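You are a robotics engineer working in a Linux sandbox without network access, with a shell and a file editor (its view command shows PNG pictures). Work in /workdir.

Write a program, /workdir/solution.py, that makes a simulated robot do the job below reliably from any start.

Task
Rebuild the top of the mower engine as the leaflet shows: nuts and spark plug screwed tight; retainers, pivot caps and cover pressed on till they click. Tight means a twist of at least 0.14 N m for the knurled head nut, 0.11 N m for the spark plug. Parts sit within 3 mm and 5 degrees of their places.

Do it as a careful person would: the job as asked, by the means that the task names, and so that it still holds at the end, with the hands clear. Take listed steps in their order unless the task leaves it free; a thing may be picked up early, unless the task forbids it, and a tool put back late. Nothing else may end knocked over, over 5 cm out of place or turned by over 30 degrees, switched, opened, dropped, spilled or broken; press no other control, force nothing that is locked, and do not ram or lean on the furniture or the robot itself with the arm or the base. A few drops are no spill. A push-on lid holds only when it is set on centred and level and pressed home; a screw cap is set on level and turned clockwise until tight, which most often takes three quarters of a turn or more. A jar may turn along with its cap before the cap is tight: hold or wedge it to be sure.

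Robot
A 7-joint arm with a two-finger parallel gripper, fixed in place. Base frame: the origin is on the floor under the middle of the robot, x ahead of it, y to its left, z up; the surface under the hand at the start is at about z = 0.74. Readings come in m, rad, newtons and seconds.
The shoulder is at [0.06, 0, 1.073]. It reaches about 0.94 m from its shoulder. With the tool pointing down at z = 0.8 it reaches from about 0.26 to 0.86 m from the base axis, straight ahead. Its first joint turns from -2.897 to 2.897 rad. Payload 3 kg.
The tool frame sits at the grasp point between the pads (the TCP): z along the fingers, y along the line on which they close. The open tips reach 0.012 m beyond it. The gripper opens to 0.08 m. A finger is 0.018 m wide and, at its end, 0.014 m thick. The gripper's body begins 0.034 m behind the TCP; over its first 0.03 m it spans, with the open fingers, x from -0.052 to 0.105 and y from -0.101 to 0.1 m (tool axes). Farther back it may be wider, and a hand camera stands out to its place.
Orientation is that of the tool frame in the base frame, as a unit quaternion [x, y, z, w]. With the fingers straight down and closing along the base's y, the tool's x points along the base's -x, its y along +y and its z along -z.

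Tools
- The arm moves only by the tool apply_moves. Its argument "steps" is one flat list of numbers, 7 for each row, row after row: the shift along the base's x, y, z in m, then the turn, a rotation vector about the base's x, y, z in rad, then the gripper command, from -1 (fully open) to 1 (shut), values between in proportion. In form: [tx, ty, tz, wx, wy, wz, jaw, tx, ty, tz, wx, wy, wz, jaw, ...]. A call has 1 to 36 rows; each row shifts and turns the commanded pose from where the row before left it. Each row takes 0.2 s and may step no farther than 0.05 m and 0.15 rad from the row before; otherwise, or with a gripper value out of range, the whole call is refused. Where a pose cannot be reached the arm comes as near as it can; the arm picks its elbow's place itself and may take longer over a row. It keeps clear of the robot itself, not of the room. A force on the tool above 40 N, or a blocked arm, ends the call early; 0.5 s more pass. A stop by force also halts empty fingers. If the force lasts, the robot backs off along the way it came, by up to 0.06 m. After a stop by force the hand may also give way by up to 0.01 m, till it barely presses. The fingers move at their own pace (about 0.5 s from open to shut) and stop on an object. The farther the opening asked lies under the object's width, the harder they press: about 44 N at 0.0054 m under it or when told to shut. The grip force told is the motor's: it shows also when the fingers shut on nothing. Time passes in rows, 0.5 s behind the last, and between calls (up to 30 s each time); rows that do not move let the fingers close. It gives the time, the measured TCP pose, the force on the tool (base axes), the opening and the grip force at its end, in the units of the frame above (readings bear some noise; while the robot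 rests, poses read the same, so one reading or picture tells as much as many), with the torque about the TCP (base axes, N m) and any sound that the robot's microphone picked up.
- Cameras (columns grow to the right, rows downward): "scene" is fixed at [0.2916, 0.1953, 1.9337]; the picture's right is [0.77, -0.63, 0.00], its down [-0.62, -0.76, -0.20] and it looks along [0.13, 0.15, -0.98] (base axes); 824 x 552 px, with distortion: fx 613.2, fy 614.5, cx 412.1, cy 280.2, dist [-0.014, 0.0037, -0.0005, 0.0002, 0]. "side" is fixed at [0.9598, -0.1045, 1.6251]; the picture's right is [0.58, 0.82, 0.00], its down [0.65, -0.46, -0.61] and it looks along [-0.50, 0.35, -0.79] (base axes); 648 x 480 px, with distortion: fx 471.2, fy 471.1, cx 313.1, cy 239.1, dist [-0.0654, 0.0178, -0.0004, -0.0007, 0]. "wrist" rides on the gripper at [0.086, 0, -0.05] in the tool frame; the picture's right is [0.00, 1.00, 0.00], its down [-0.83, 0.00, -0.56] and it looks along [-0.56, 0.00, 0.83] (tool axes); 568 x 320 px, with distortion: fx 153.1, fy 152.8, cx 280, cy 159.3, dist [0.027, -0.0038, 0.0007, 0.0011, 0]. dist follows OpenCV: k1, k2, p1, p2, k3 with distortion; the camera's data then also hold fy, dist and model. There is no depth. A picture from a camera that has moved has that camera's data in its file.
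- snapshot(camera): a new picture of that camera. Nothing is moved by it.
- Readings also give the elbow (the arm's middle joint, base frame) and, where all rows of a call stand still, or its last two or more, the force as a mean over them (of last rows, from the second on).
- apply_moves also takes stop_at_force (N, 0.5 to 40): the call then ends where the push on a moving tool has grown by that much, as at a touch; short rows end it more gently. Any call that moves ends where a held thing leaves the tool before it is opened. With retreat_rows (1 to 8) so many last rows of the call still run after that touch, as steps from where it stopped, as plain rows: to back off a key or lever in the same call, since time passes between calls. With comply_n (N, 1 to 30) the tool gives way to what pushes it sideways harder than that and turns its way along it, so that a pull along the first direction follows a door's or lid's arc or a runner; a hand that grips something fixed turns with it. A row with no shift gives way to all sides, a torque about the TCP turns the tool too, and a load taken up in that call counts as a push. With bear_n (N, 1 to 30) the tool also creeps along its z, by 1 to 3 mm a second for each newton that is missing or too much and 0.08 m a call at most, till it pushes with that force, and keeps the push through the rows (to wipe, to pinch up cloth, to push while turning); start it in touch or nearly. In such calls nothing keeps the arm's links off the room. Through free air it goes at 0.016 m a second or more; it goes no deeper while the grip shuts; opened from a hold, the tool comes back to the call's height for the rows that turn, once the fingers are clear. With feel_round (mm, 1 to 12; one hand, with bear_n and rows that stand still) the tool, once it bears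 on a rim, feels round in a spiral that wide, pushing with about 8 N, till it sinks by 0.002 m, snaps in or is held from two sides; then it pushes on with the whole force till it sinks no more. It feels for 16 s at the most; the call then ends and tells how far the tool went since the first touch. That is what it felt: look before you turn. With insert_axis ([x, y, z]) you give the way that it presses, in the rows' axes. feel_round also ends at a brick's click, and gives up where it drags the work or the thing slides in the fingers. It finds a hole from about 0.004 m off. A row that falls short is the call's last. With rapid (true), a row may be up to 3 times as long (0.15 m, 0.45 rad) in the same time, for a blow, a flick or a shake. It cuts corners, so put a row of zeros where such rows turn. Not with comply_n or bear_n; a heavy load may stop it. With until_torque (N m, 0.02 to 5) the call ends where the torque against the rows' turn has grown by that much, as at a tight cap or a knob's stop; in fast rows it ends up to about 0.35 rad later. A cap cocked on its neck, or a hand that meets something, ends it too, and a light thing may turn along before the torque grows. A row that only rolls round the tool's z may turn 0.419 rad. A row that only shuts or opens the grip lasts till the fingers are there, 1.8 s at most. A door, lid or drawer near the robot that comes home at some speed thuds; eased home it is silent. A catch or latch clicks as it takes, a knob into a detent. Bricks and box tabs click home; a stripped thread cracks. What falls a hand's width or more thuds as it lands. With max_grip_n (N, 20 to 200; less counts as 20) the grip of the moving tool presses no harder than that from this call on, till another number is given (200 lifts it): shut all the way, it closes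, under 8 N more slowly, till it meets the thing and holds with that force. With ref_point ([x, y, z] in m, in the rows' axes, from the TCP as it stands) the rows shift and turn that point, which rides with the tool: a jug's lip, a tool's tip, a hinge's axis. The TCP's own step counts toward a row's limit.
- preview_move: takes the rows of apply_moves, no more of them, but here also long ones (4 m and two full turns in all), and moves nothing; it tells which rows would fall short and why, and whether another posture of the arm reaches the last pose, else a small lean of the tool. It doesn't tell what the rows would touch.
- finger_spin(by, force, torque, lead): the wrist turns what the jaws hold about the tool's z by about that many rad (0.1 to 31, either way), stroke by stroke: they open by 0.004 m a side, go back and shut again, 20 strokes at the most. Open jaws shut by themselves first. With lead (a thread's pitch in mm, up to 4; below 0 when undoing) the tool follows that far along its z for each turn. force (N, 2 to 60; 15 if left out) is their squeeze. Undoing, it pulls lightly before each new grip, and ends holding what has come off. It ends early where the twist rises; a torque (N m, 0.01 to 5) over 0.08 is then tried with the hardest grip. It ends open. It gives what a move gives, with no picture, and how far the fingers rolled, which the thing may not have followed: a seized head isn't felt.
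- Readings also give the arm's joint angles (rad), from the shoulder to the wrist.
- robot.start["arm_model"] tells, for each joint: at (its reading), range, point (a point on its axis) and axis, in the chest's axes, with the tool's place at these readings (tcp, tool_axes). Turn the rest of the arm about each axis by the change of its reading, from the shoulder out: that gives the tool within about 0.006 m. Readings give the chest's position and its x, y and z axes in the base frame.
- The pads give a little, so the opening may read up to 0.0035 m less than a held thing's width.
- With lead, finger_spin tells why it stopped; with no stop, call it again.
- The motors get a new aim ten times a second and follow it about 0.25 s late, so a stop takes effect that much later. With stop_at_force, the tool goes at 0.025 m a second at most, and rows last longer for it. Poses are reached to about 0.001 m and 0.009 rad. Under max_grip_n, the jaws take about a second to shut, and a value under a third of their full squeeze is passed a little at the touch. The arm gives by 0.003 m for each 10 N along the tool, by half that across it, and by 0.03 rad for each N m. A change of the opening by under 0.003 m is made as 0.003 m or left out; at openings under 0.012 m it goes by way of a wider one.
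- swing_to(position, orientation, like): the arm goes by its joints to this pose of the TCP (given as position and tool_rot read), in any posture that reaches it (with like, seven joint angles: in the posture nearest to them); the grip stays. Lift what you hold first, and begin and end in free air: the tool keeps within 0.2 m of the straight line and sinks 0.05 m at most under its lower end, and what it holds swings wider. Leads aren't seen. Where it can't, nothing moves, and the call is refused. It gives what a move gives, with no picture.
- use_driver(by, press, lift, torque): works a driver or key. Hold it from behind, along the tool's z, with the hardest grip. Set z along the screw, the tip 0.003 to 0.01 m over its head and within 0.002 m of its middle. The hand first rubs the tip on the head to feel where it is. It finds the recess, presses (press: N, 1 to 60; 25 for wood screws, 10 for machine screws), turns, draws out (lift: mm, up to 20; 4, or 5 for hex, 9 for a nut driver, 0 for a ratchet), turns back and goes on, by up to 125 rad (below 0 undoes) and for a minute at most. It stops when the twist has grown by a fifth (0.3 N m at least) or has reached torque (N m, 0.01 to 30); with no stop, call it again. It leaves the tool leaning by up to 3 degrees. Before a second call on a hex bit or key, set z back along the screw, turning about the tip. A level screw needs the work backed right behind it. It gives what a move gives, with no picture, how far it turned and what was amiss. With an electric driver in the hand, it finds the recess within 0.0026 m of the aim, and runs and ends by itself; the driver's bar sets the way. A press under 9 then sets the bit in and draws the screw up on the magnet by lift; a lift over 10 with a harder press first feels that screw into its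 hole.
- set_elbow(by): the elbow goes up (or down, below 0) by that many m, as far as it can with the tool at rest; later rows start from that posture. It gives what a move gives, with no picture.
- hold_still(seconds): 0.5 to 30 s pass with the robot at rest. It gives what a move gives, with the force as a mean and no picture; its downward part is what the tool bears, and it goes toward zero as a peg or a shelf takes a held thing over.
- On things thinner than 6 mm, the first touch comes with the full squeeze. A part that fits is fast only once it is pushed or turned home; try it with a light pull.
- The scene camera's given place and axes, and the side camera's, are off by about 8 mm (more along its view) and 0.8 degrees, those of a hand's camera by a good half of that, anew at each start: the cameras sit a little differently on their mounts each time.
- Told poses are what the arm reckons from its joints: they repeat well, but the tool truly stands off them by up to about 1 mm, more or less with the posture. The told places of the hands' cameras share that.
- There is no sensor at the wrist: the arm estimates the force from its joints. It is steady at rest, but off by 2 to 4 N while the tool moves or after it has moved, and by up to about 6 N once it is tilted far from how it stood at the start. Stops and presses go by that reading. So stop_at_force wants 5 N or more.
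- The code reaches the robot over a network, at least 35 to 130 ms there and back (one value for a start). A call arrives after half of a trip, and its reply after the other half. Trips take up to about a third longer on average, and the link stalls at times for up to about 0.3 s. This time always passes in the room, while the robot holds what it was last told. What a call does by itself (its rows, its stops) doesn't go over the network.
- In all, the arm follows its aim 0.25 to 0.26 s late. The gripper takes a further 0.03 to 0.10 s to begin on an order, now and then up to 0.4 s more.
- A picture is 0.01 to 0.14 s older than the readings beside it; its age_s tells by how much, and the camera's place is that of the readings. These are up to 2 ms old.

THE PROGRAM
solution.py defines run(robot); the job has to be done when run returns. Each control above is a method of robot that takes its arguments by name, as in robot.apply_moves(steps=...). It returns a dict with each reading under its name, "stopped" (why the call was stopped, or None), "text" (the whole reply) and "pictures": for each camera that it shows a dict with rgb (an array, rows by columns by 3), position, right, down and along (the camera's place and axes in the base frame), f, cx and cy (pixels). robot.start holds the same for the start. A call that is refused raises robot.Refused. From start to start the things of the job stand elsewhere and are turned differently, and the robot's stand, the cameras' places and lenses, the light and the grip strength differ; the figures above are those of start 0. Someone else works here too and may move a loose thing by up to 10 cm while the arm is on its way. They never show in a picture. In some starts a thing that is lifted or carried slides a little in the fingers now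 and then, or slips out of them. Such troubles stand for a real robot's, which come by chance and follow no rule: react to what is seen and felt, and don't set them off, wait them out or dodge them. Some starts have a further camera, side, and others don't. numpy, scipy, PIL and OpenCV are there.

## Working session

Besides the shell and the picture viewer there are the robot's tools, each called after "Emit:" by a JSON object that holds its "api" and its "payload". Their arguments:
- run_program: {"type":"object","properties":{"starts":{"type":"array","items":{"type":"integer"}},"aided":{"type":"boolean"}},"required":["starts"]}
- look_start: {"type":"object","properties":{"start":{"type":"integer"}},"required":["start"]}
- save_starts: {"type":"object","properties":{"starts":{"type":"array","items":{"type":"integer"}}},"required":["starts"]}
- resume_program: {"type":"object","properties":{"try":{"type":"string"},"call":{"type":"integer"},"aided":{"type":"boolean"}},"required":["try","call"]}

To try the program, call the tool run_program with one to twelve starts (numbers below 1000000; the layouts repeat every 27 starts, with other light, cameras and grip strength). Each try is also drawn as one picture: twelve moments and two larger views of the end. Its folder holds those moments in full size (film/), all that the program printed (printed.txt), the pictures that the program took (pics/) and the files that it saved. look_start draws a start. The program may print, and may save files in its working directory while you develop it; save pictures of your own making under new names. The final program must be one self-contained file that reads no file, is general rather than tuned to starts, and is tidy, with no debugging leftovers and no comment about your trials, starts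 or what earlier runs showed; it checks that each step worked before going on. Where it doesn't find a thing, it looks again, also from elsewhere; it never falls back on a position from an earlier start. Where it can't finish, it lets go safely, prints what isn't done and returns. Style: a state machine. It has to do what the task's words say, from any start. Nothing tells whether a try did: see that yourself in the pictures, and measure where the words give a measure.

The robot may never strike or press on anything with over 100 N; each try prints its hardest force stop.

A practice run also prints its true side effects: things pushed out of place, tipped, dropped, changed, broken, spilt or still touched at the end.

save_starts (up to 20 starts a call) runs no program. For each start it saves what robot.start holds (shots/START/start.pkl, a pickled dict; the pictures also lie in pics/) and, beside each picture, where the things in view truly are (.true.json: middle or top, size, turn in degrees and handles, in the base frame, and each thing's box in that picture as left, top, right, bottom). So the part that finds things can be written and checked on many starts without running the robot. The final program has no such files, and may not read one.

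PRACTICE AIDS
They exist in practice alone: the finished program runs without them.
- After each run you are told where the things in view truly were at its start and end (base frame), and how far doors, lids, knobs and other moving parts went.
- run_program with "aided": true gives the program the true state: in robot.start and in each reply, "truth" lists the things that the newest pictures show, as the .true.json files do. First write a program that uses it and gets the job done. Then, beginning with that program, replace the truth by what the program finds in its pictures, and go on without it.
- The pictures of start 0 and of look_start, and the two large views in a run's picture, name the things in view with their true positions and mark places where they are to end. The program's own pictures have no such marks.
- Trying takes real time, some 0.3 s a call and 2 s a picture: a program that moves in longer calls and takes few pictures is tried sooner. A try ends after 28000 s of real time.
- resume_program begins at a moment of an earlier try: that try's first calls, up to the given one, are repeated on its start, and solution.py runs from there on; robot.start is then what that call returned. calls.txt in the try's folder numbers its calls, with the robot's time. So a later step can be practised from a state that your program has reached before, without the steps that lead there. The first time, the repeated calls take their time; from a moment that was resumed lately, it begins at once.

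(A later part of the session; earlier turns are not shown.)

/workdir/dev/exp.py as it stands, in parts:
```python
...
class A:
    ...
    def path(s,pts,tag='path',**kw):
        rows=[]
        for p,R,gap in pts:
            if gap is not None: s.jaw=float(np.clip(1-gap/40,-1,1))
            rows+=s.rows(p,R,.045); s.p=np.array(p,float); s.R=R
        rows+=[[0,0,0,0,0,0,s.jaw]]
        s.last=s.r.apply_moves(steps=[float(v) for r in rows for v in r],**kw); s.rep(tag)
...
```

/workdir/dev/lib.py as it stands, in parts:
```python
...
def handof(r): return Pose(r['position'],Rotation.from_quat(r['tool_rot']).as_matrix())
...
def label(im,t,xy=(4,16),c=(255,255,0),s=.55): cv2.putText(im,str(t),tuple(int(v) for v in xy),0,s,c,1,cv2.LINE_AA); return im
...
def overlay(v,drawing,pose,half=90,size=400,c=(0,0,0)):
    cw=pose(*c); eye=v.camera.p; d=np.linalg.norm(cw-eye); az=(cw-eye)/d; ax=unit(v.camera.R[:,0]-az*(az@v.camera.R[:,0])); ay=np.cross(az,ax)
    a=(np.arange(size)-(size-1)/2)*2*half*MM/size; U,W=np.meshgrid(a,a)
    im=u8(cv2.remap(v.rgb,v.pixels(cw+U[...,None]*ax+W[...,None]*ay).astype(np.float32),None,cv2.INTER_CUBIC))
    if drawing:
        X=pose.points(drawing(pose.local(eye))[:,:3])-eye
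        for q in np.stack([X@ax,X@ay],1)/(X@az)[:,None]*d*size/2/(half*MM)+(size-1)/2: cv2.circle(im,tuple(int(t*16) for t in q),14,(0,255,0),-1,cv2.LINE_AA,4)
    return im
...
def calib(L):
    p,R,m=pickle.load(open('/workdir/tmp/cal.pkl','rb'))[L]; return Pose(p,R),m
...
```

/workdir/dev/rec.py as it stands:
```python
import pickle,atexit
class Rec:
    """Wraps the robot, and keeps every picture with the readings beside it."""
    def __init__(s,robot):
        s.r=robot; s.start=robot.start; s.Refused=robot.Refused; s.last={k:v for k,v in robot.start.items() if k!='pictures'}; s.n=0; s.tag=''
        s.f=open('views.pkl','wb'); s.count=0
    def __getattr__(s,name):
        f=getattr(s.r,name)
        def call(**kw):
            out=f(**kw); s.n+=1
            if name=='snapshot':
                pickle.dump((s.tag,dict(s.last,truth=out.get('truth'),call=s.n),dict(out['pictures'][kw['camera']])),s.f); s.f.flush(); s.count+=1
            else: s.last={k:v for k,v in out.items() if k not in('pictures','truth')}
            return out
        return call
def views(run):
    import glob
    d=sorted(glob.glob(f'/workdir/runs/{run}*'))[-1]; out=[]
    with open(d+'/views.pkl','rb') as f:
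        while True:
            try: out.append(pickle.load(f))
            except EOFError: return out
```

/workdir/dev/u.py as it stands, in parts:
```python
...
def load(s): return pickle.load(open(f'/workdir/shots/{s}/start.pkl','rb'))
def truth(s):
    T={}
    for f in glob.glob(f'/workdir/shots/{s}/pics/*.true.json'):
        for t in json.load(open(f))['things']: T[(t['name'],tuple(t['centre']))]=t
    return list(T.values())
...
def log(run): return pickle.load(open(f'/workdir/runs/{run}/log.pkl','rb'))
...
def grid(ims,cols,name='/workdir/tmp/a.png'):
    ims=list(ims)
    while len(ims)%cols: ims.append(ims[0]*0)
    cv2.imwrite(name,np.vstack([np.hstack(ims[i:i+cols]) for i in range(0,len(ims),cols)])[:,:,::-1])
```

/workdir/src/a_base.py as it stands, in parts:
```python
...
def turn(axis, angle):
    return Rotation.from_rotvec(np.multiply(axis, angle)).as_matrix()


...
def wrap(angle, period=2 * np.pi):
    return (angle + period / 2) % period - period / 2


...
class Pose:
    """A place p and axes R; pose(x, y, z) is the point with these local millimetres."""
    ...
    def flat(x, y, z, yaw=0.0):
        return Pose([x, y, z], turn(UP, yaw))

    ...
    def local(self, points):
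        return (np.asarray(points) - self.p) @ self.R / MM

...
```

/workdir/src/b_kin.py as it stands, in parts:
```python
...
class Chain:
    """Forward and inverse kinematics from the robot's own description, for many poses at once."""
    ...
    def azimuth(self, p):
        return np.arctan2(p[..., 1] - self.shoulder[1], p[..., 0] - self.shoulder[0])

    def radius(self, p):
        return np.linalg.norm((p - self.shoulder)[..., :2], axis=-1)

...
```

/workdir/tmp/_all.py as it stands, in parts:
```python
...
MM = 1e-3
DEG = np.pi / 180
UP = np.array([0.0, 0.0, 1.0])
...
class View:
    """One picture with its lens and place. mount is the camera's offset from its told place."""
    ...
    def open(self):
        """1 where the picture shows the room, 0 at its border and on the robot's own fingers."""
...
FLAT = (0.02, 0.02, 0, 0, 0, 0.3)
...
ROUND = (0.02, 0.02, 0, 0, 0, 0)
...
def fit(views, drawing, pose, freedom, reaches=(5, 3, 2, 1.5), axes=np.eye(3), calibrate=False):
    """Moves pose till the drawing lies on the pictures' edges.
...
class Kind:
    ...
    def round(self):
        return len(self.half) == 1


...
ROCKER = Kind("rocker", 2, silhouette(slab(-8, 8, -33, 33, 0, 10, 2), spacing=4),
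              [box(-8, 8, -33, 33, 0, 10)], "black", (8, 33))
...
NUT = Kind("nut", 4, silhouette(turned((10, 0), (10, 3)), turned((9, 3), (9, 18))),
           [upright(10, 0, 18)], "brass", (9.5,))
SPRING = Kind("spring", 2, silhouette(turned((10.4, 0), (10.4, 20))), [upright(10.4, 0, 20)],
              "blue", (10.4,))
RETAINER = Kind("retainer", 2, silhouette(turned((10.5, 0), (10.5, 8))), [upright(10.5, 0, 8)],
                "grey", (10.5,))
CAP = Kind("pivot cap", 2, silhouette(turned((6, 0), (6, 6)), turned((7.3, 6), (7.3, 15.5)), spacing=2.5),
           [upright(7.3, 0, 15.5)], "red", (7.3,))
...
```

```bash
cd /workdir; for n in 027 029 030 031 032 033 034; do echo "=== $n"; tail -n +3 runs/${n}_start3/solution.py; cut -c1-130 runs/${n}_start3/printed.txt | grep -v '^  ' | grep -v ' move \[' | head -14; done; grep -n 'z2' runs/021_start3/printed.txt runs/022_start3/printed.txt | cut -c1-900; cat dev/u.py; python -c "
import sys;sys.path.insert(0,'dev')
from u import *
for t in truth(3): print(t)
"
```

```text
=== 027
def run(robot):
    a=A(robot)
    for xy,sx in (((.600,.103),1),((.673,.481),-1)):
        fetch(a,xy,12+11,np.arctan2(xy[1],xy[0]),snap0=True)
        R=tool(H3[3]+D(90+45*sx))
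        a.move(at(H3,16*sx,0,125),R); settle(a,at(H3,16*sx,0,23+34),R); a.snap('above')
        a.move(at(H3,16*sx,0,23-2),R,step=.005,stop_at_force=7); a.snap('down')
        a.grip(25); a.rel(z=50); a.snap('after')
6 grip [0.5997, 0.102, 0.7634] [-0.3 -1.   0.4] [-2  2  0] F [0.8, 0.6, 2.6] T [0.02, 0.2, 0.12] gap 0.0196 42.8 t 726.9  
16 grip [0.4633, 0.4398, 0.9682] [ 1.8 -0.5  1.2] [ 1 -1  4] F [7.7, 2.4, 2.1] T [0.12, 0.31, 0.19] gap 0.0238 0.1 t 738.0  
24 grip [0.6743, 0.482, 0.7698] [ 0.3 -0.3  0.1] [ 6 -6  1] F [-0.9, 0.5, 6.0] T [-0.21, -0.06, 0.08] gap 0.018 43.5 t 747.2  {'th
33 grip [0.4389, 0.4646, 0.9682] [0.3 1.7 1.2] [-4 -2  9] F [2.6, 8.8, 3.7] T [-0.28, 0.2, 0.13] gap 0.0242 0.0 t 756.2  
=== 029
def run(robot):
    a=A(robot); a.jaw=1-32/40
    xy=(.531,.249); swing(a,np.r_[xy,1.06],tool(D(0)))
    fetch(a,xy,12+2,D(0),snap0=True); sx=1
    R=tool(H3[3]+D(90-45*sx))
    a.move(at(H3,16*sx,0,125),R); settle(a,at(H3,16*sx,0,14+34),R); a.snap('above')
    for k in range(16):
        a.move(at(H3,16*sx,0,14+30-k*1.),R,step=.005,still=2,tag='z%d'%(30-k))
        if a.last['ft_force'][2]>25: break
    a.snap('down')
    a.grip(24); a.rel(z=50); a.snap('after')
1 swing_to [0.5307, 0.2491, 1.0603] [  0.8   0.1 -19.3] [-151  328 -831] F [-0.7, 1.1, 0.7] T [0.0, 0.02, -0.03] gap 0.0322 0.1 t 
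[ True] [ 0.49 -0.03 -0.    2.14 -0.    1.04  0.49] [0.429, -0.031, 0.058, 2.136, -0.002, 1.04, 0.489]
7 grip [0.5313, 0.2486, 0.754] [ 0.3 -0.4  0. ] [6 0 0] F [-0.1, 1.0, 2.2] T [-0.13, 0.0, 0.01] gap 0.0192 43.2 t 789.3  
14 z30 [0.46, 0.4389, 0.9789] [-0.2 -0.1 -0.6] [ 0  0 -1] F [0.5, 1.1, 2.3] T [0.06, 0.0, 0.14] gap 0.0192 42.7 t 796.0  
15 z29 [0.4602, 0.439, 0.9784] [ 0.  -0.  -0.1] [ 2  0 -1] F [0.5, 1.3, 3.2] T [0.08, -0.04, 0.14] gap 0.0192 42.7 t 797.1  
16 z28 [0.4604, 0.439, 0.9783] [ 0.2 -0.   0.8] [ 2  0 -1] F [0.5, 1.0, 4.6] T [0.09, -0.03, 0.15] gap 0.0192 43.3 t 798.3  
17 z27 [0.4611, 0.4389, 0.9775] [ 0.9 -0.1  1. ] [ 2 -2 -1] F [2.0, 1.2, 5.5] T [0.09, 0.02, 0.14] gap 0.0192 42.5 t 799.5  
18 z26 [0.4612, 0.4389, 0.9774] [ 1.  -0.1  1.9] [ 4 -4 -1] F [2.7, 2.3, 6.2] T [0.1, 0.01, 0.14] gap 0.0192 42.9 t 800.6  
19 z25 [0.4614, 0.4388, 0.9745] [ 1.2 -0.2  0. ] [ 2 -2 -1] F [3.9, 2.8, 3.0] T [0.12, 0.06, 0.15] gap 0.0192 42.7 t 801.8  
20 z24 [0.4613, 0.4389, 0.9739] [ 1.1 -0.1  0.4] [ 2 -2 -1] F [4.6, 1.2, 2.7] T [0.11, 0.08, 0.14] gap 0.0192 43.0 t 802.9  
21 z23 [0.4615, 0.4389, 0.9728] [ 1.3 -0.1  0.3] [ 2 -2 -1] F [3.8, 2.3, 3.4] T [0.09, 0.06, 0.13] gap 0.0192 43.1 t 804.1  
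22 z22 [0.4612, 0.439, 0.9718] [ 1.  -0.   0.3] [ 2 -2 -1] F [3.7, 2.5, 3.5] T [0.07, 0.06, 0.13] gap 0.0192 42.7 t 805.3  
23 z21 [0.4615, 0.4389, 0.9708] [ 1.3 -0.1  0.3] [ 2 -2 -1] F [3.4, 2.8, 3.2] T [0.0, 0.04, 0.15] gap 0.0192 42.4 t 806.4  
24 z20 [0.4614, 0.439, 0.9706] [ 1.2 -0.   1.1] [ 2 -2 -1] F [3.4, 1.0, 4.2] T [-0.02, 0.02, 0.16] gap 0.0192 43.3 t 807.6  
=== 030
def run(robot):
    a=A(robot); a.jaw=1-30/40; a.rel(z=50); a.fix()
    xy=np.array([.677,.316])
    for yaw in (-46,44,89):
        R=tool(D(yaw)); swing(a,np.r_[xy,1.0],R); a.move(np.r_[xy,.90],R,still=2); a.snap('rod'); a.move(np.r_[xy,1.0],R)
    R=tool(D(44)); a.move(np.r_[xy,.90],R); a.move(np.r_[xy,.869],R,step=.01,still=2); a.snap('pre'); a.grip(); a.snap('held0')
    a.move(np.r_[xy,.91],R,step=.01); a.snap('held1'); a.move(np.r_[xy,1.12],R); a.snap('held2')
    a.move(at(H3,16,54,124+60),tool(H3[3]+D(0))); a.move(at(H3,16,54,124+15),still=2); a.snap('above')
2 swing_to [0.6774, 0.3154, 0.9996] [ 218.6 -123.6  -59.6] [  -2    5 -787] F [0.0, 1.8, 0.7] T [-0.15, 0.06, -0.07] gap 0.0304 0.
[ True] [ 0.47  0.51 -0.    1.54  0.    1.1   1.28] [0.476, 0.51, -0.005, 1.534, 0.005, 1.1, 1.272]
6 swing_to [0.677, 0.316, 0.9999] [ 0.   0.  -0.1] [  -1   -2 1569] F [0.0, 1.5, 2.3] T [-0.31, 0.04, 0.07] gap 0.0304 0.0 t 825.3
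[ True] [ 0.47  0.51 -0.    1.54  0.    1.1  -0.3 ] [0.45, 0.508, 0.028, 1.538, -0.014, 1.094, -0.286]
10 swing_to [0.6766, 0.3157, 0.9998] [-0.4 -0.3 -0.2] [  3   3 787] F [0.4, 0.1, 1.3] T [0.05, 0.15, -0.18] gap 0.0304 0.0 t 830.1
[ True] [ 0.47  0.51 -0.    1.54  0.    1.1  -1.08] [0.475, 0.51, -0.002, 1.536, 0.005, 1.1, -1.086]
17 grip [0.6774, 0.3167, 0.8683] [ 0.4  0.7 -0.7] [-3  3 -4] F [0.0, 1.7, 1.8] T [-0.07, 0.03, 0.0] gap 0.0048 42.8 t 837.9  
=== 031
def run(robot):
    a=A(robot); R=tool(H3[3]); settle(a,at(H3,16,54,124+5),R)
    a.move(at(H3,16,54,124-8),R,step=.004,stop_at_force=6); a.snap('in')
    a.move(at(H3,16,54,75),R,step=.006,stop_at_force=6); a.snap('in')
    a.grip(12); a.snap('let'); a.move(at(H3,16,54,125),R); a.snap('after')
    xy=np.array([.407,.706]); a.grip(30)
    for yaw in (1,46,91):
        R=tool(D(yaw)); swing(a,np.r_[xy,1.06],R); a.move(np.r_[xy,.79],R,still=2); a.snap('rocker')
        if yaw<90: a.move(np.r_[xy,1.06],R)
    a.move(np.r_[xy,.74+.014],R,step=.01,still=2); a.grip(); a.snap('held0'); a.move(np.r_[xy,1.07],R); a.snap('held')
    R=tool(H3[3]+D(90)); a.move(at(H3,16,27,130),R); settle(a,at(H3,16,27,14+52),R); a.snap('above')
6 grip [0.4985, 0.4767, 1.01] [-0.3 -0.  -0.5] [-3  3  4] F [-0.5, 1.3, 1.7] T [-0.12, -0.02, 0.13] gap 0.0118 0.1 t 852.4  
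10 grip [0.4986, 0.4768, 1.0603] [-0.2  0.1 -0.2] [-3  3  4] F [0.3, 0.8, 0.9] T [-0.1, 0.25, -0.11] gap 0.0298 0.0 t 854.6  
Traceback (most recent call last):
Refused: it found no way there; nothing moved
=== 032
def run(robot):
    a=A(robot); a.jaw=1-30/40
    xy=np.array([.407,.706]); R=tool(D(91)); swing(a,np.r_[.37,.62,1.06],R); a.move(np.r_[.37,.64,.95]); a.move(np.r_[xy,.88])
    for yaw in (60,91):
        R=tool(D(yaw)); a.move(np.r_[xy,.79],R,still=2); a.snap('rocker')
    a.move(np.r_[xy,.74+.014],R,step=.01,still=2); a.snap('pre'); a.grip(); a.snap('held0'); a.move(np.r_[xy,.88],R); a.move(np.r_[.37,.62,1.06]); a.snap('held')
    R=tool(H3[3]+D(90)); swing(a,at(H3,16,27,130),R); settle(a,at(H3,16,27,14+52),R); a.snap('above')
    for k in range(8):
        a.move(at(H3,16,27,14+46-k*2.5),R,step=.005,still=2,tag='z%.1f'%(46-k*2.5))
        if a.last['ft_force'][2]>7: break
    a.snap('down'); a.grip(19.5); a.rel(z=50); a.snap('after')
1 swing_to [0.3704, 0.6201, 1.0596] [-128.3  143.3   -0.7] [   8    1 2385] F [0.3, 1.6, 1.2] T [-0.12, 0.08, -0.17] gap 0.0298 0.
[ True] [ 1.11  0.47 -0.    1.45  0.    1.23 -0.48] [1.059, 0.468, 0.059, 1.447, -0.026, 1.227, -0.471]
10 grip [0.4063, 0.7054, 0.7547] [-0.7 -0.6  0.7] [-4  1  2] F [0.5, 1.4, 1.8] T [-0.13, 0.05, 0.09] gap 0.0152 43.1 t 867.4  
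15 swing_to [0.4793, 0.4579, 1.0655] [ 109.3 -162.1    5.5] [   0   -3 -819] F [-0.4, 2.1, 1.3] T [-0.23, 0.09, 0.02] gap 0.0152 4
[ True] [ 0.83  0.22 -0.    1.79  0.    1.13  0.06] [0.819, 0.223, 0.014, 1.791, -0.007, 1.126, 0.063]
18 z46.0 [0.4793, 0.4577, 0.9956] [-0.2 -0.2  0.1] [-1 -3 -2] F [0.1, 1.8, 1.6] T [-0.19, 0.15, 0.03] gap 0.0152 42.8 t 875.2  
19 z43.5 [0.4794, 0.4577, 0.9929] [-0.1 -0.2 -0.1] [-1 -3 -2] F [0.3, 2.3, 1.7] T [-0.22, 0.2, -0.03] gap 0.0152 43.3 t 876.4  
20 z41.0 [0.4794, 0.4581, 0.9905] [-0.1  0.2  0. ] [-1 -3 -2] F [-0.1, 2.4, 1.6] T [-0.25, 0.14, -0.03] gap 0.0152 43.0 t 877.7  
21 z38.5 [0.4796, 0.458, 0.9881] [0.1 0.1 0.1] [-1 -3 -2] F [0.1, 2.1, 2.2] T [-0.19, 0.16, 0.03] gap 0.0152 42.7 t 878.8  
22 z36.0 [0.4795, 0.4581, 0.9854] [-0.   0.2 -0.1] [-1 -3 -2] F [-0.3, 2.1, 1.0] T [-0.17, 0.06, 0.01] gap 0.0152 43.0 t 880.0  
23 z33.5 [0.4796, 0.4581, 0.9828] [ 0.1  0.2 -0.2] [-1 -3 -2] F [0.5, 1.8, 1.1] T [-0.13, 0.16, 0.0] gap 0.0152 42.9 t 881.1  
24 z31.0 [0.4798, 0.4582, 0.9808] [0.3 0.3 0.3] [-1 -3 -2] F [0.3, 1.5, 0.9] T [-0.17, 0.16, 0.06] gap 0.0152 42.8 t 882.3  
25 z28.5 [0.4799, 0.4583, 0.9806] [0.4 0.4 2.6] [-1 -3 -2] F [-0.3, 1.0, 4.4] T [-0.18, 0.15, 0.07] gap 0.0152 42.9 t 883.5  
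27 grip [0.4798, 0.458, 0.9777] [ 0.3  0.1 -0.3] [-1 -3 -2] F [-0.1, 1.6, 1.1] T [-0.19, 0.07, 0.03] gap 0.0192 0.1 t 884.5  
=== 033
def run(robot):
    a=A(robot); a.jaw=1-30/40; a.rel(z=40)
    xy=(.589,.148); swing(a,np.r_[xy,1.06],tool(D(15)))
    fetch(a,xy,12+5,D(15),gap=28,snap0=True)
    R=tool(H3[3]+D(0))
    a.move(at(H3,16,27,130),R); settle(a,at(H3,16,27,17+50),R); a.snap('above')
    for z in (46,43,40,38,36,34,32,30,28,26,24,22):
        a.raw([[0,0,at(H3,0,0,17+z)[2]-a.p[2],0,0,0,1],[0,0,0,0,0,0,1],[0,0,0,0,0,0,1]],None)
        L=a.last; print(z,round((L['position'][2]-H3[2])*1000-17,1),L['ft_force'],L.get('heard'))
        if L['ft_force'][2]>25 or L.get('heard'): break
    a.snap('down'); a.raw([[0,0,L['position'][2]-a.p[2],0,0,0,1],[0,0,0,0,0,0,1]]); a.grip(20); a.rel(z=60); a.snap('after')
    R=tool(COV[3]+D(90)); a.grip(80); swing(a,at(COV,0,0,330),R); a.move(at(COV,0,0,110),still=2); a.snap('cover')
    a.move(at(COV,0,0,55-5),step=.02,still=2,stop_at_force=8); a.snap('pre'); a.grip(); a.snap('held0'); a.move(at(COV,0,0,350)); a.snap('held')
    R=tool(H3[3]+D(90)); swing(a,at(H3,0,26.75,50+100),R); settle(a,at(H3,0,26.75,50+62),R); a.snap('above')
2 swing_to [0.5891, 0.1473, 1.0605] [ 109.5 -310.7   -7.3] [  -1    3 -510] F [0.8, 2.0, 0.7] T [-0.09, 0.0, 0.12] gap 0.0302 0.1 
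[ True] [ 0.27  0.02 -0.    2.08 -0.    1.05  0.01] [0.475, 0.017, -0.204, 2.077, 0.002, 1.051, 0.01]
8 grip [0.5888, 0.1487, 0.7562] [-0.2  0.7 -0.8] [-1 -4 -1] F [0.3, 1.1, 1.0] T [-0.01, 0.02, 0.04] gap 0.0138 43.1 t 895.6  
46 45.8 [0.3, 1.1, 2.1] None
43 42.4 [0.9, 0.9, 2.7] None
40 40.0 [0.0, 1.0, 1.9] None
38 38.0 [0.5, 1.2, 1.6] None
36 36.1 [-0.1, 1.7, 1.6] None
34 35.1 [0.1, 1.7, 4.7] None
32 35.1 [-1.0, 0.8, 8.0] None
30 35.1 [-1.7, -0.2, 11.5] None
28 35.0 [-2.7, -1.1, 15.2] None
26 35.0 [-0.8, 0.4, 18.3] None
24 35.0 [-4.1, -2.3, 22.2] None
=== 034
def run(robot):
    a=A(robot); R=tool(H3[3]+D(90)); settle(a,at(H3,0,26.75,50+58),R)
    for z in (50,40,30,20,12,9,7,5,3,1,-1,-3,-5,-7,-9,-11,-13,-15):
        a.raw([[0,0,at(H3,0,0,50+z)[2]-a.p[2],0,0,0,1],[0,0,0,0,0,0,1],[0,0,0,0,0,0,1]],None)
        L=a.last; print(z,round((L['position'][2]-H3[2])*1000-50,1),L['ft_force'],L.get('heard'))
        if L['ft_force'][2]>30 or L.get('heard'): break
    a.snap('down'); a.raw([[0,0,L['position'][2]-a.p[2],0,0,0,1],[0,0,0,0,0,0,1]]); a.raw([[0,0,.004,0,0,0,1],[0,0,0,0,0,0,1],[0,0,0,0,0,0,1]]); a.grip(80); a.rel(z=60); a.snap('after')
50 50.0 [0.4, 1.0, 0.7] None
40 40.0 [-0.5, 1.6, 1.2] None
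30 30.2 [-0.4, 1.1, 0.0] None
20 19.8 [0.1, 2.0, -0.1] None
12 12.1 [0.0, 1.2, 0.7] None
9 10.5 [1.1, 1.7, 2.3] None
7 10.4 [-0.8, 0.0, 8.0] None
5 10.3 [-2.2, -1.4, 11.5] None
3 10.1 [-0.4, 0.0, 14.2] None
1 10.0 [0.1, 0.9, 15.8] None
-1 10.0 [-1.7, 1.4, 20.6] None
-3 9.9 [-2.9, 0.8, 24.0] None
-5 9.6 [-3.9, 0.0, 27.2] None
-7 9.5 [-4.5, -0.3, 28.7] None
runs/021_start3/printed.txt:15:[-0.02 0.06 z26.8 F1.2 g17.0]  [-0.10 0.00 z25.9 F0.9 g16.0]  [0.08 0.01 z26.3 F2.2 g16.8]  [-0.06 -0.01 z25.8 F0.8 g16.0]  [-0.05 -0.07 z25.0 F0.2 g16.8]  [-0.14 -0.02 z24.6 F1.9 g16.0]  [0.02 0.01 z24.0 F0.9 g16.8]  [0.08 0.00 z23.7 F1.0 g16.0]  [-0.06 -0.03 z23.1 F1.9 g16.8]  [-0.15 0.01 z23.4 F4.6 g16.0]  [0.07 0.03 z23.3 F3.4 g16.8]  [-0.03 -0.04 z23.2 F4.7 g16.0]  [0.10 -0.01 z23.3 F4.2 g16.8]  [0.07 0.02 z23.0 F4.3 g16.0]  [0.11 -0.02 z23.3 F5.1 g16.8]  [-0.02 -0.01 z23.4 F4.1 g16.0]  [-0.03 0.00 z23.3 F4.5 g16.0]  [0.12 -0.02 z23.3 F4.0 g16.8]  [0.15 -0.02 z24.3 F3.6 g16.0]  [0.17 0.28 z24.3 F2.5 g16.0]  [0.38 0.32 z24.3 F3.6 g16.0]  [0.50 0.37 z24.3 F3.4 g16.0]  [0.42 0.33 z24.3 F4.1 g16.0]  
runs/022_start3/printed.txt:17:[-0.02 -0.11 z23.2 F0.3 g16.0]  [0.00 0.02 z22.6 F0.3 g17.2]  [0.07 0.01 z22.8 F3.1 g16.0]  [-0.04 -0.03 z20.9 F0.1 g17.0]  [0.05 0.00 z20.5 F-2.4 g16.0]  [-0.10 -0.11 z21.0 F0.6 g17.0]  [-0.06 0.06 z20.8 F1.6 g16.0]  [-0.16 -0.01 z20.6 F-0.2 g17.0]  [0.05 0.02 z20.6 F0.1 g16.0]  [-0.09 -0.01 z20.8 F0.8 g16.2]  [0.39 0.33 z21.6 F0.7 g16.2]  
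import pickle,cv2,numpy as np,json,glob
def load(s): return pickle.load(open(f'/workdir/shots/{s}/start.pkl','rb'))
def truth(s):
    T={}
    for f in glob.glob(f'/workdir/shots/{s}/pics/*.true.json'):
        for t in json.load(open(f))['things']: T[(t['name'],tuple(t['centre']))]=t
    return list(T.values())
def proj(p,X):
    X=np.asarray(X,float); d=X-np.array(p['position'])
    z=d@np.array(p['along']); x=d@np.array(p['right'])/z; y=d@np.array(p['down'])/z
    k1,k2,p1,p2,k3=p['dist']; r=x*x+y*y; g=1+k1*r+k2*r*r+k3*r**3
    u=x*g+2*p1*x*y+p2*(r+2*x*x); v=y*g+p1*(r+2*y*y)+2*p2*x*y
    return np.stack([u*p['f']+p['cx'],v*p['fy']+p['cy']],-1)
def ortho(p,c,half,res,z,interp=cv2.INTER_CUBIC):
    n=int(round(2*half/res)); a=(np.arange(n)-(n-1)/2)*res
    X=np.stack(np.broadcast_arrays(c[0]-a[:,None],c[1]-a[None,:],z),-1)
    uv=proj(p,X).astype(np.float32)
    return cv2.remap(p['rgb'],uv[...,0],uv[...,1],interp)
from scipy.spatial.transform import Rotation as Rot
def log(run): return pickle.load(open(f'/workdir/runs/{run}/log.pkl','rb'))
def axes(p):
    M=np.stack([p['right'],p['down'],p['along']],1); U,_,V=np.linalg.svd(M); return U@V
def corrected(p,h):
    M=axes(p); q=dict(p); q['position']=np.array(p['position'])+M@h[:3]; M=M@Rot.from_rotvec(h[3:6]).as_matrix()
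    q['right'],q['down'],q['along']=M.T; return q
def undist(p,uv):
    K=np.array([[p['f'],0,p['cx']],[0,p['fy'],p['cy']],[0,0,1]])
    return cv2.undistortPointsIter(np.asarray(uv,float).reshape(-1,1,2),K,np.array(p['dist'],float),None,None,(3,30,1e-9)).reshape(-1,2)
def hit(p,uv,z):
    d=np.c_[undist(p,uv),np.ones(len(np.reshape(uv,(-1,2))))]@axes(p).T
    return p['position']+d*((z-p['position'][2])/d[:,2])[:,None]
def patch(p,c,yaw,half,res,z,interp=cv2.INTER_CUBIC):
    n=int(round(2*half/res)); a=(np.arange(n)-(n-1)/2)*res
    u,v=np.meshgrid(a,-a); C,S=np.cos(yaw),np.sin(yaw)
    X=np.stack(np.broadcast_arrays(c[0]+C*u-S*v,c[1]+S*u+C*v,z),-1)
    uv=proj(p,X).astype(np.float32)
    return cv2.remap(p['rgb'],uv[...,0],uv[...,1],interp)
def grid(ims,cols,name='/workdir/tmp/a.png'):
    ims=list(ims)
    while len(ims)%cols: ims.append(ims[0]*0)
    cv2.imwrite(name,np.vstack([np.hstack(ims[i:i+cols]) for i in range(0,len(ims),cols)])[:,:,::-1])
{'name': 'copper head gasket', 'centre': [0.325, 0.631, 0.755], 'size': [0.12, 0.118, 0.002], 'yaw': -38.0, 'tilt': 0, 'foot_top_z': [0.754, 0.755], 'box': [276, 223, 360, 306]}
{'name': 'cylinder head', 'centre': [0.169, 0.53, 0.78], 'size': [0.132, 0.118, 0.08], 'yaw': 110.0, 'tilt': 0, 'foot_top_z': [0.74, 0.82], 'box': [287, 330, 365, 405]}
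{'name': 'push rod', 'centre': [0.677, 0.316, 0.808], 'size': [0.006, 0.006, 0.126], 'yaw': -46.0, 'tilt': 2, 'foot_top_z': [0.745, 0.871], 'box': [558, 154, 577, 175]}
{'name': 'valve spring', 'centre': [0.6, 0.103, 0.75], 'size': [0.021, 0.021, 0.02], 'yaw': 57.0, 'tilt': 0, 'foot_top_z': [0.74, 0.76], 'box': [639, 259, 653, 270]}
{'name': 'rocker arm', 'centre': [0.244, 0.834, 0.745], 'size': [0.016, 0.066, 0.01], 'yaw': 172.0, 'tilt': 0, 'foot_top_z': [0.74, 0.75], 'box': [185, 241, 217, 267]}
{'name': 'push rod', 'centre': [0.712, 0.277, 0.808], 'size': [0.006, 0.006, 0.126], 'yaw': -46.0, 'tilt': 2, 'foot_top_z': [0.745, 0.871], 'box': [586, 147, 606, 167]}
{'name': 'valve spring', 'centre': [0.673, 0.481, 0.75], 'size': [0.021, 0.021, 0.02], 'yaw': -108.0, 'tilt': 0, 'foot_top_z': [0.74, 0.76], 'box': [473, 132, 484, 144]}
{'name': 'rocker arm', 'centre': [0.407, 0.706, 0.745], 'size': [0.016, 0.066, 0.01], 'yaw': 1.0, 'tilt': 0, 'foot_top_z': [0.74, 0.75], 'box': [288, 197, 322, 218]}
{'name': 'knurled head nut', 'centre': [0.539, 0.266, 0.749], 'size': [0.02, 0.02, 0.018], 'yaw': -26.0, 'tilt': 0, 'foot_top_z': [0.74, 0.758], 'box': [544, 248, 556, 260]}
{'name': 'knurled head nut', 'centre': [0.514, 0.223, 0.749], 'size': [0.02, 0.02, 0.018], 'yaw': 132.0, 'tilt': 0, 'foot_top_z': [0.74, 0.758], 'box': [560, 271, 572, 283]}
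{'name': 'knurled head nut', 'centre': [0.703, -0.018, 0.749], 'size': [0.02, 0.02, 0.018], 'yaw': 86.0, 'tilt': 0, 'foot_top_z': [0.74, 0.758], 'box': [722, 240, 736, 251]}
{'name': 'knurled head nut', 'centre': [0.553, 0.21, 0.749], 'size': [0.02, 0.02, 0.018], 'yaw': 41.0, 'tilt': 0, 'foot_top_z': [0.74, 0.758], 'box': [575, 255, 587, 267]}
{'name': 'spark plug', 'centre': [0.45, 0.205, 0.75], 'size': [0.023, 0.02, 0.07], 'yaw': -124.0, 'tilt': 90, 'foot_top_z': [0.74, 0.76], 'box': [542, 299, 578, 322]}
{'name': 'spring retainer', 'centre': [0.557, 0.576, 0.744], 'size': [0.021, 0.021, 0.008], 'yaw': 118.0, 'tilt': 0, 'foot_top_z': [0.74, 0.748], 'box': [399, 164, 410, 175]}
{'name': 'spring retainer', 'centre': [0.755, 0.442, 0.744], 'size': [0.021, 0.021, 0.008], 'yaw': 97.0, 'tilt': 0, 'foot_top_z': [0.74, 0.748], 'box': [511, 105, 522, 117]}
{'name': 'red pivot cap', 'centre': [0.589, 0.148, 0.748], 'size': [0.015, 0.015, 0.016], 'yaw': 51.0, 'tilt': 0, 'foot_top_z': [0.74, 0.755], 'box': [616, 255, 626, 263]}
```

```bash
cd /workdir; cat dev/calall.py; python - <<'E'
import sys;sys.path.insert(0,'dev')
from lib import *
for L in range(27):
    d,m=calib(L); s=load(L); ch=Chain(s)
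    print(L,d.p.round(4),round(d.yaw/DEG,1),'r %.2f'%ch.radius(d.p),'az-yaw %.0f'%(wrap(ch.azimuth(d.p)-d.yaw)/DEG),ch.shoulder.round(3),(m*1000).round(1))
E
ls runs | tail -3; tail -5 runs/040*/calls.txt | head -20
```

```text
import sys; sys.path.insert(0,'/workdir/dev')
from lib import *
out={}
for L in range(27):
    O=getviews(SURVEY[L],'over'); deck=find_deck(O[-1],.74); V=getviews(SURVEY[L],'cal')
    # per-view start: each picture alone first
    f=fit(V,deck_drawing,deck,FLAT_ANY_HEIGHT,(10,8,6,4,3,2,1.5),calibrate=True)
    n=0
    while f.match<0.75 and n<3:
        for v in V: v.mount=f.mount
        f=fit(V,deck_drawing,f.pose,FLAT_ANY_HEIGHT,(12,8,6,4,3,2,1.5),calibrate=True); n+=1
    print(L,len(V),n,f.pose.p.round(4),round(f.pose.yaw/DEG,2),round(f.match,2),(f.mount*1000).round(1))
    out[L]=(f.pose.p,f.pose.R,f.mount)
pickle.dump(out,open('/workdir/tmp/cal.pkl','wb'))
0 [0.4868 0.4145 0.9005] -45.3 r 0.60 az-yaw 89 [0.06  0.    1.073] [  4.6  -2.7  -0.6 -12.   -6.3  -8.5]
1 [0.5373 0.2004 0.8993] -90.1 r 0.52 az-yaw 113 [0.06  0.    1.073] [-0.7 -3.6  3.4 -6.4  7.3 -1.6]
2 [0.6863 0.     0.8996] -90.1 r 0.63 az-yaw 90 [ 0.06  -0.     1.073] [ 4.7  4.  -1.   5.9  1.9 -3.5]
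3 [0.45   0.4502 0.8996] -45.1 r 0.60 az-yaw 94 [0.06  0.    1.073] [ 2.3 -3.3  9.4  1.4 -0.6  5.5]
4 [0.379  0.3793 0.9009] -44.9 r 0.50 az-yaw 95 [ 0.06  -0.     1.073] [ 0.4  0.8  1.   1.4 -6.5 -4. ]
5 [ 0.6867 -0.0999  0.8993] -89.9 r 0.63 az-yaw 81 [ 0.06  -0.     1.073] [-1.2  1.6 -3.9  3.7  4.2  2.9]
6 [0.414  0.3445 0.8993] -44.6 r 0.49 az-yaw 89 [0.06  0.    1.073] [ 1.3 -3.1 -0.3 -2.9  3.  -4.8]
7 [0.3081 0.4505 0.8996] -44.8 r 0.51 az-yaw 106 [0.06  0.    1.073] [ 2.  -1.9 -4.6 -3.7  2.4 -2.2]
8 [0.4367 0.4004 0.8998] -90.1 r 0.55 az-yaw 137 [ 0.06  -0.     1.073] [ 1.   2.3  4.1 -6.3  0.2  4. ]
9 [ 0.4865 -0.05    0.8994] -90.0 r 0.43 az-yaw 83 [0.06  0.    1.073] [ 2.3  4.3  7.9 -5.6 -2.3  2.6]
10 [ 0.437  -0.3008  0.9001] -90.2 r 0.48 az-yaw 52 [0.06  0.    1.073] [ 1.2 -1.5 -6.4 -5.  -6.8 -6.4]
11 [0.5562 0.4148 0.8988] -44.9 r 0.65 az-yaw 85 [ 0.06  -0.     1.073] [-3.8  0.1  0.  -8.3  0.5 -3.5]
12 [ 0.6864 -0.0506  0.9005] -90.2 r 0.63 az-yaw 86 [0.06  0.    1.073] [ 2.8 -2.2 -8.2 -0.3 -2.7  0.4]
13 [0.3802 0.5201 0.8996] -44.9 r 0.61 az-yaw 103 [0.06  0.    1.073] [ 1.5 -6.7 -0.6 -5.9 10.4  3.7]
14 [0.4491 0.4508 0.8988] -45.0 r 0.60 az-yaw 94 [0.06  0.    1.073] [ 4.2  5.2 -5.7 -3.6  2.9  9.9]
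15 [0.3802 0.3799 0.8993] -45.1 r 0.50 az-yaw 95 [0.06  0.    1.073] [ 0.3 -2.2  2.1  4.9  0.6 -0.7]
16 [0.3809 0.4505 0.9001] -44.7 r 0.55 az-yaw 99 [ 0.06  -0.     1.073] [ 2.6 -1.4 -4.5 -8.6  4.1 -7.7]
17 [0.4514 0.4493 0.8992] -45.0 r 0.60 az-yaw 94 [0.06  0.    1.073] [ 1.4 -0.6 -0.8 -1.9  3.8 -7.4]
18 [ 0.6364 -0.1005  0.8996] -90.1 r 0.59 az-yaw 80 [0.06  0.    1.073] [-3.8 -2.8  1.8 -1.3  8.   4. ]
19 [ 0.3793 -0.3805  0.9002] -135.1 r 0.50 az-yaw 85 [ 0.06  -0.     1.073] [-0.6  0.7 -0.2 -9.7  1.2 -4.7]
20 [0.4509 0.3091 0.9   ] -45.1 r 0.50 az-yaw 83 [0.06  0.    1.073] [ 0.8  1.4  1.8 -2.5 -1.4 -5.4]
21 [0.4863 0.3434 0.8989] -44.8 r 0.55 az-yaw 84 [ 0.06  -0.     1.073] [-3.  -1.9 -8.8  3.  -2.  -3.9]
22 [0.3086 0.4501 0.9   ] -45.0 r 0.51 az-yaw 106 [0.06  0.    1.073] [-6.5 -3.8 -3.4 -4.3 -1.3 -2.3]
23 [0.3798 0.4499 0.8996] -44.9 r 0.55 az-yaw 100 [0.06  0.    1.073] [-6.3  0.3  1.1 -5.9  3.3 -5.5]
24 [0.3813 0.4505 0.8993] -45.0 r 0.55 az-yaw 99 [0.06  0.    1.073] [-1.3  2.6 -6.3 -8.1  0.9  0. ]
25 [0.4362 0.2997 0.8998] -90.1 r 0.48 az-yaw 129 [ 0.06  -0.     1.073] [ 3.3  0.1 -1.  -0.1 12.8  1.6]
26 [0.4856 0.4151 0.8996] -45.0 r 0.59 az-yaw 89 [0.06  0.    1.073] [ 2.2 -5.8  3.8  4.8 -2.4  4.5]
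040_start51
040_start52
040_start53tail: option used in invalid context -- 5
```

```bash
cd /workdir; cat > dev/v2.py <<'E'
import sys;sys.path.insert(0,'/workdir/dev')
from lib import *
def old(run,tag,k=0):
    L=[e for e in pickle.load(open(f'/workdir/runs/{run}_start3/log.pkl','rb')) if e[0]==tag]
    t,r,p=L[k]; return View(p,None,handof(r),r['finger_gap']*1000)
ims=[]
for run,tag,kind,xy,yaw in (('016','nut',NUT,(.539,.266),0),('027','over',SPRING,(.6,.103),0),('029','over',RETAINER,(.531,.249),0),('033','over',CAP,(.589,.148),0),('032','rocker',ROCKER,(.407,.706),1)):
    v=old(run,tag,-1 if kind is ROCKER else 0); pose=Pose.flat(*xy,.74,yaw*DEG)
    f=fit([v],kind.drawing,pose,ROUND if kind.round else FLAT,(6,4,3,2,1.5))
    ims.append(label(overlay(v,kind.drawing,f.pose,25 if kind.round else 45,300,(0,0,8)),'%s %.2f'%(kind.name,f.match)))
for run,tag,kind,z in (('016','held',NUT,17.7),('027','held',SPRING,23.4),('029','held',RETAINER,14),('033','held',CAP,16.2),('032','held',ROCKER,14.7)):
    v=old(run,tag,-1 if run=='016' else 0); pose=Pose(v.hand.p-[0,0,z*MM],turn(UP,1*DEG))
    f=fit([v],kind.drawing,pose,ROUND if kind.round else FLAT,(6,4,3,2,1.5))
    ims.append(label(overlay(v,kind.drawing,f.pose,25 if kind.round else 45,300,(0,0,8)),'%.2f %s'%(f.match,v.hand.local(f.pose.p).round(1))))
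grid(ims,5)
E
python dev/v2.py && echo ok
```

```text
ok
```

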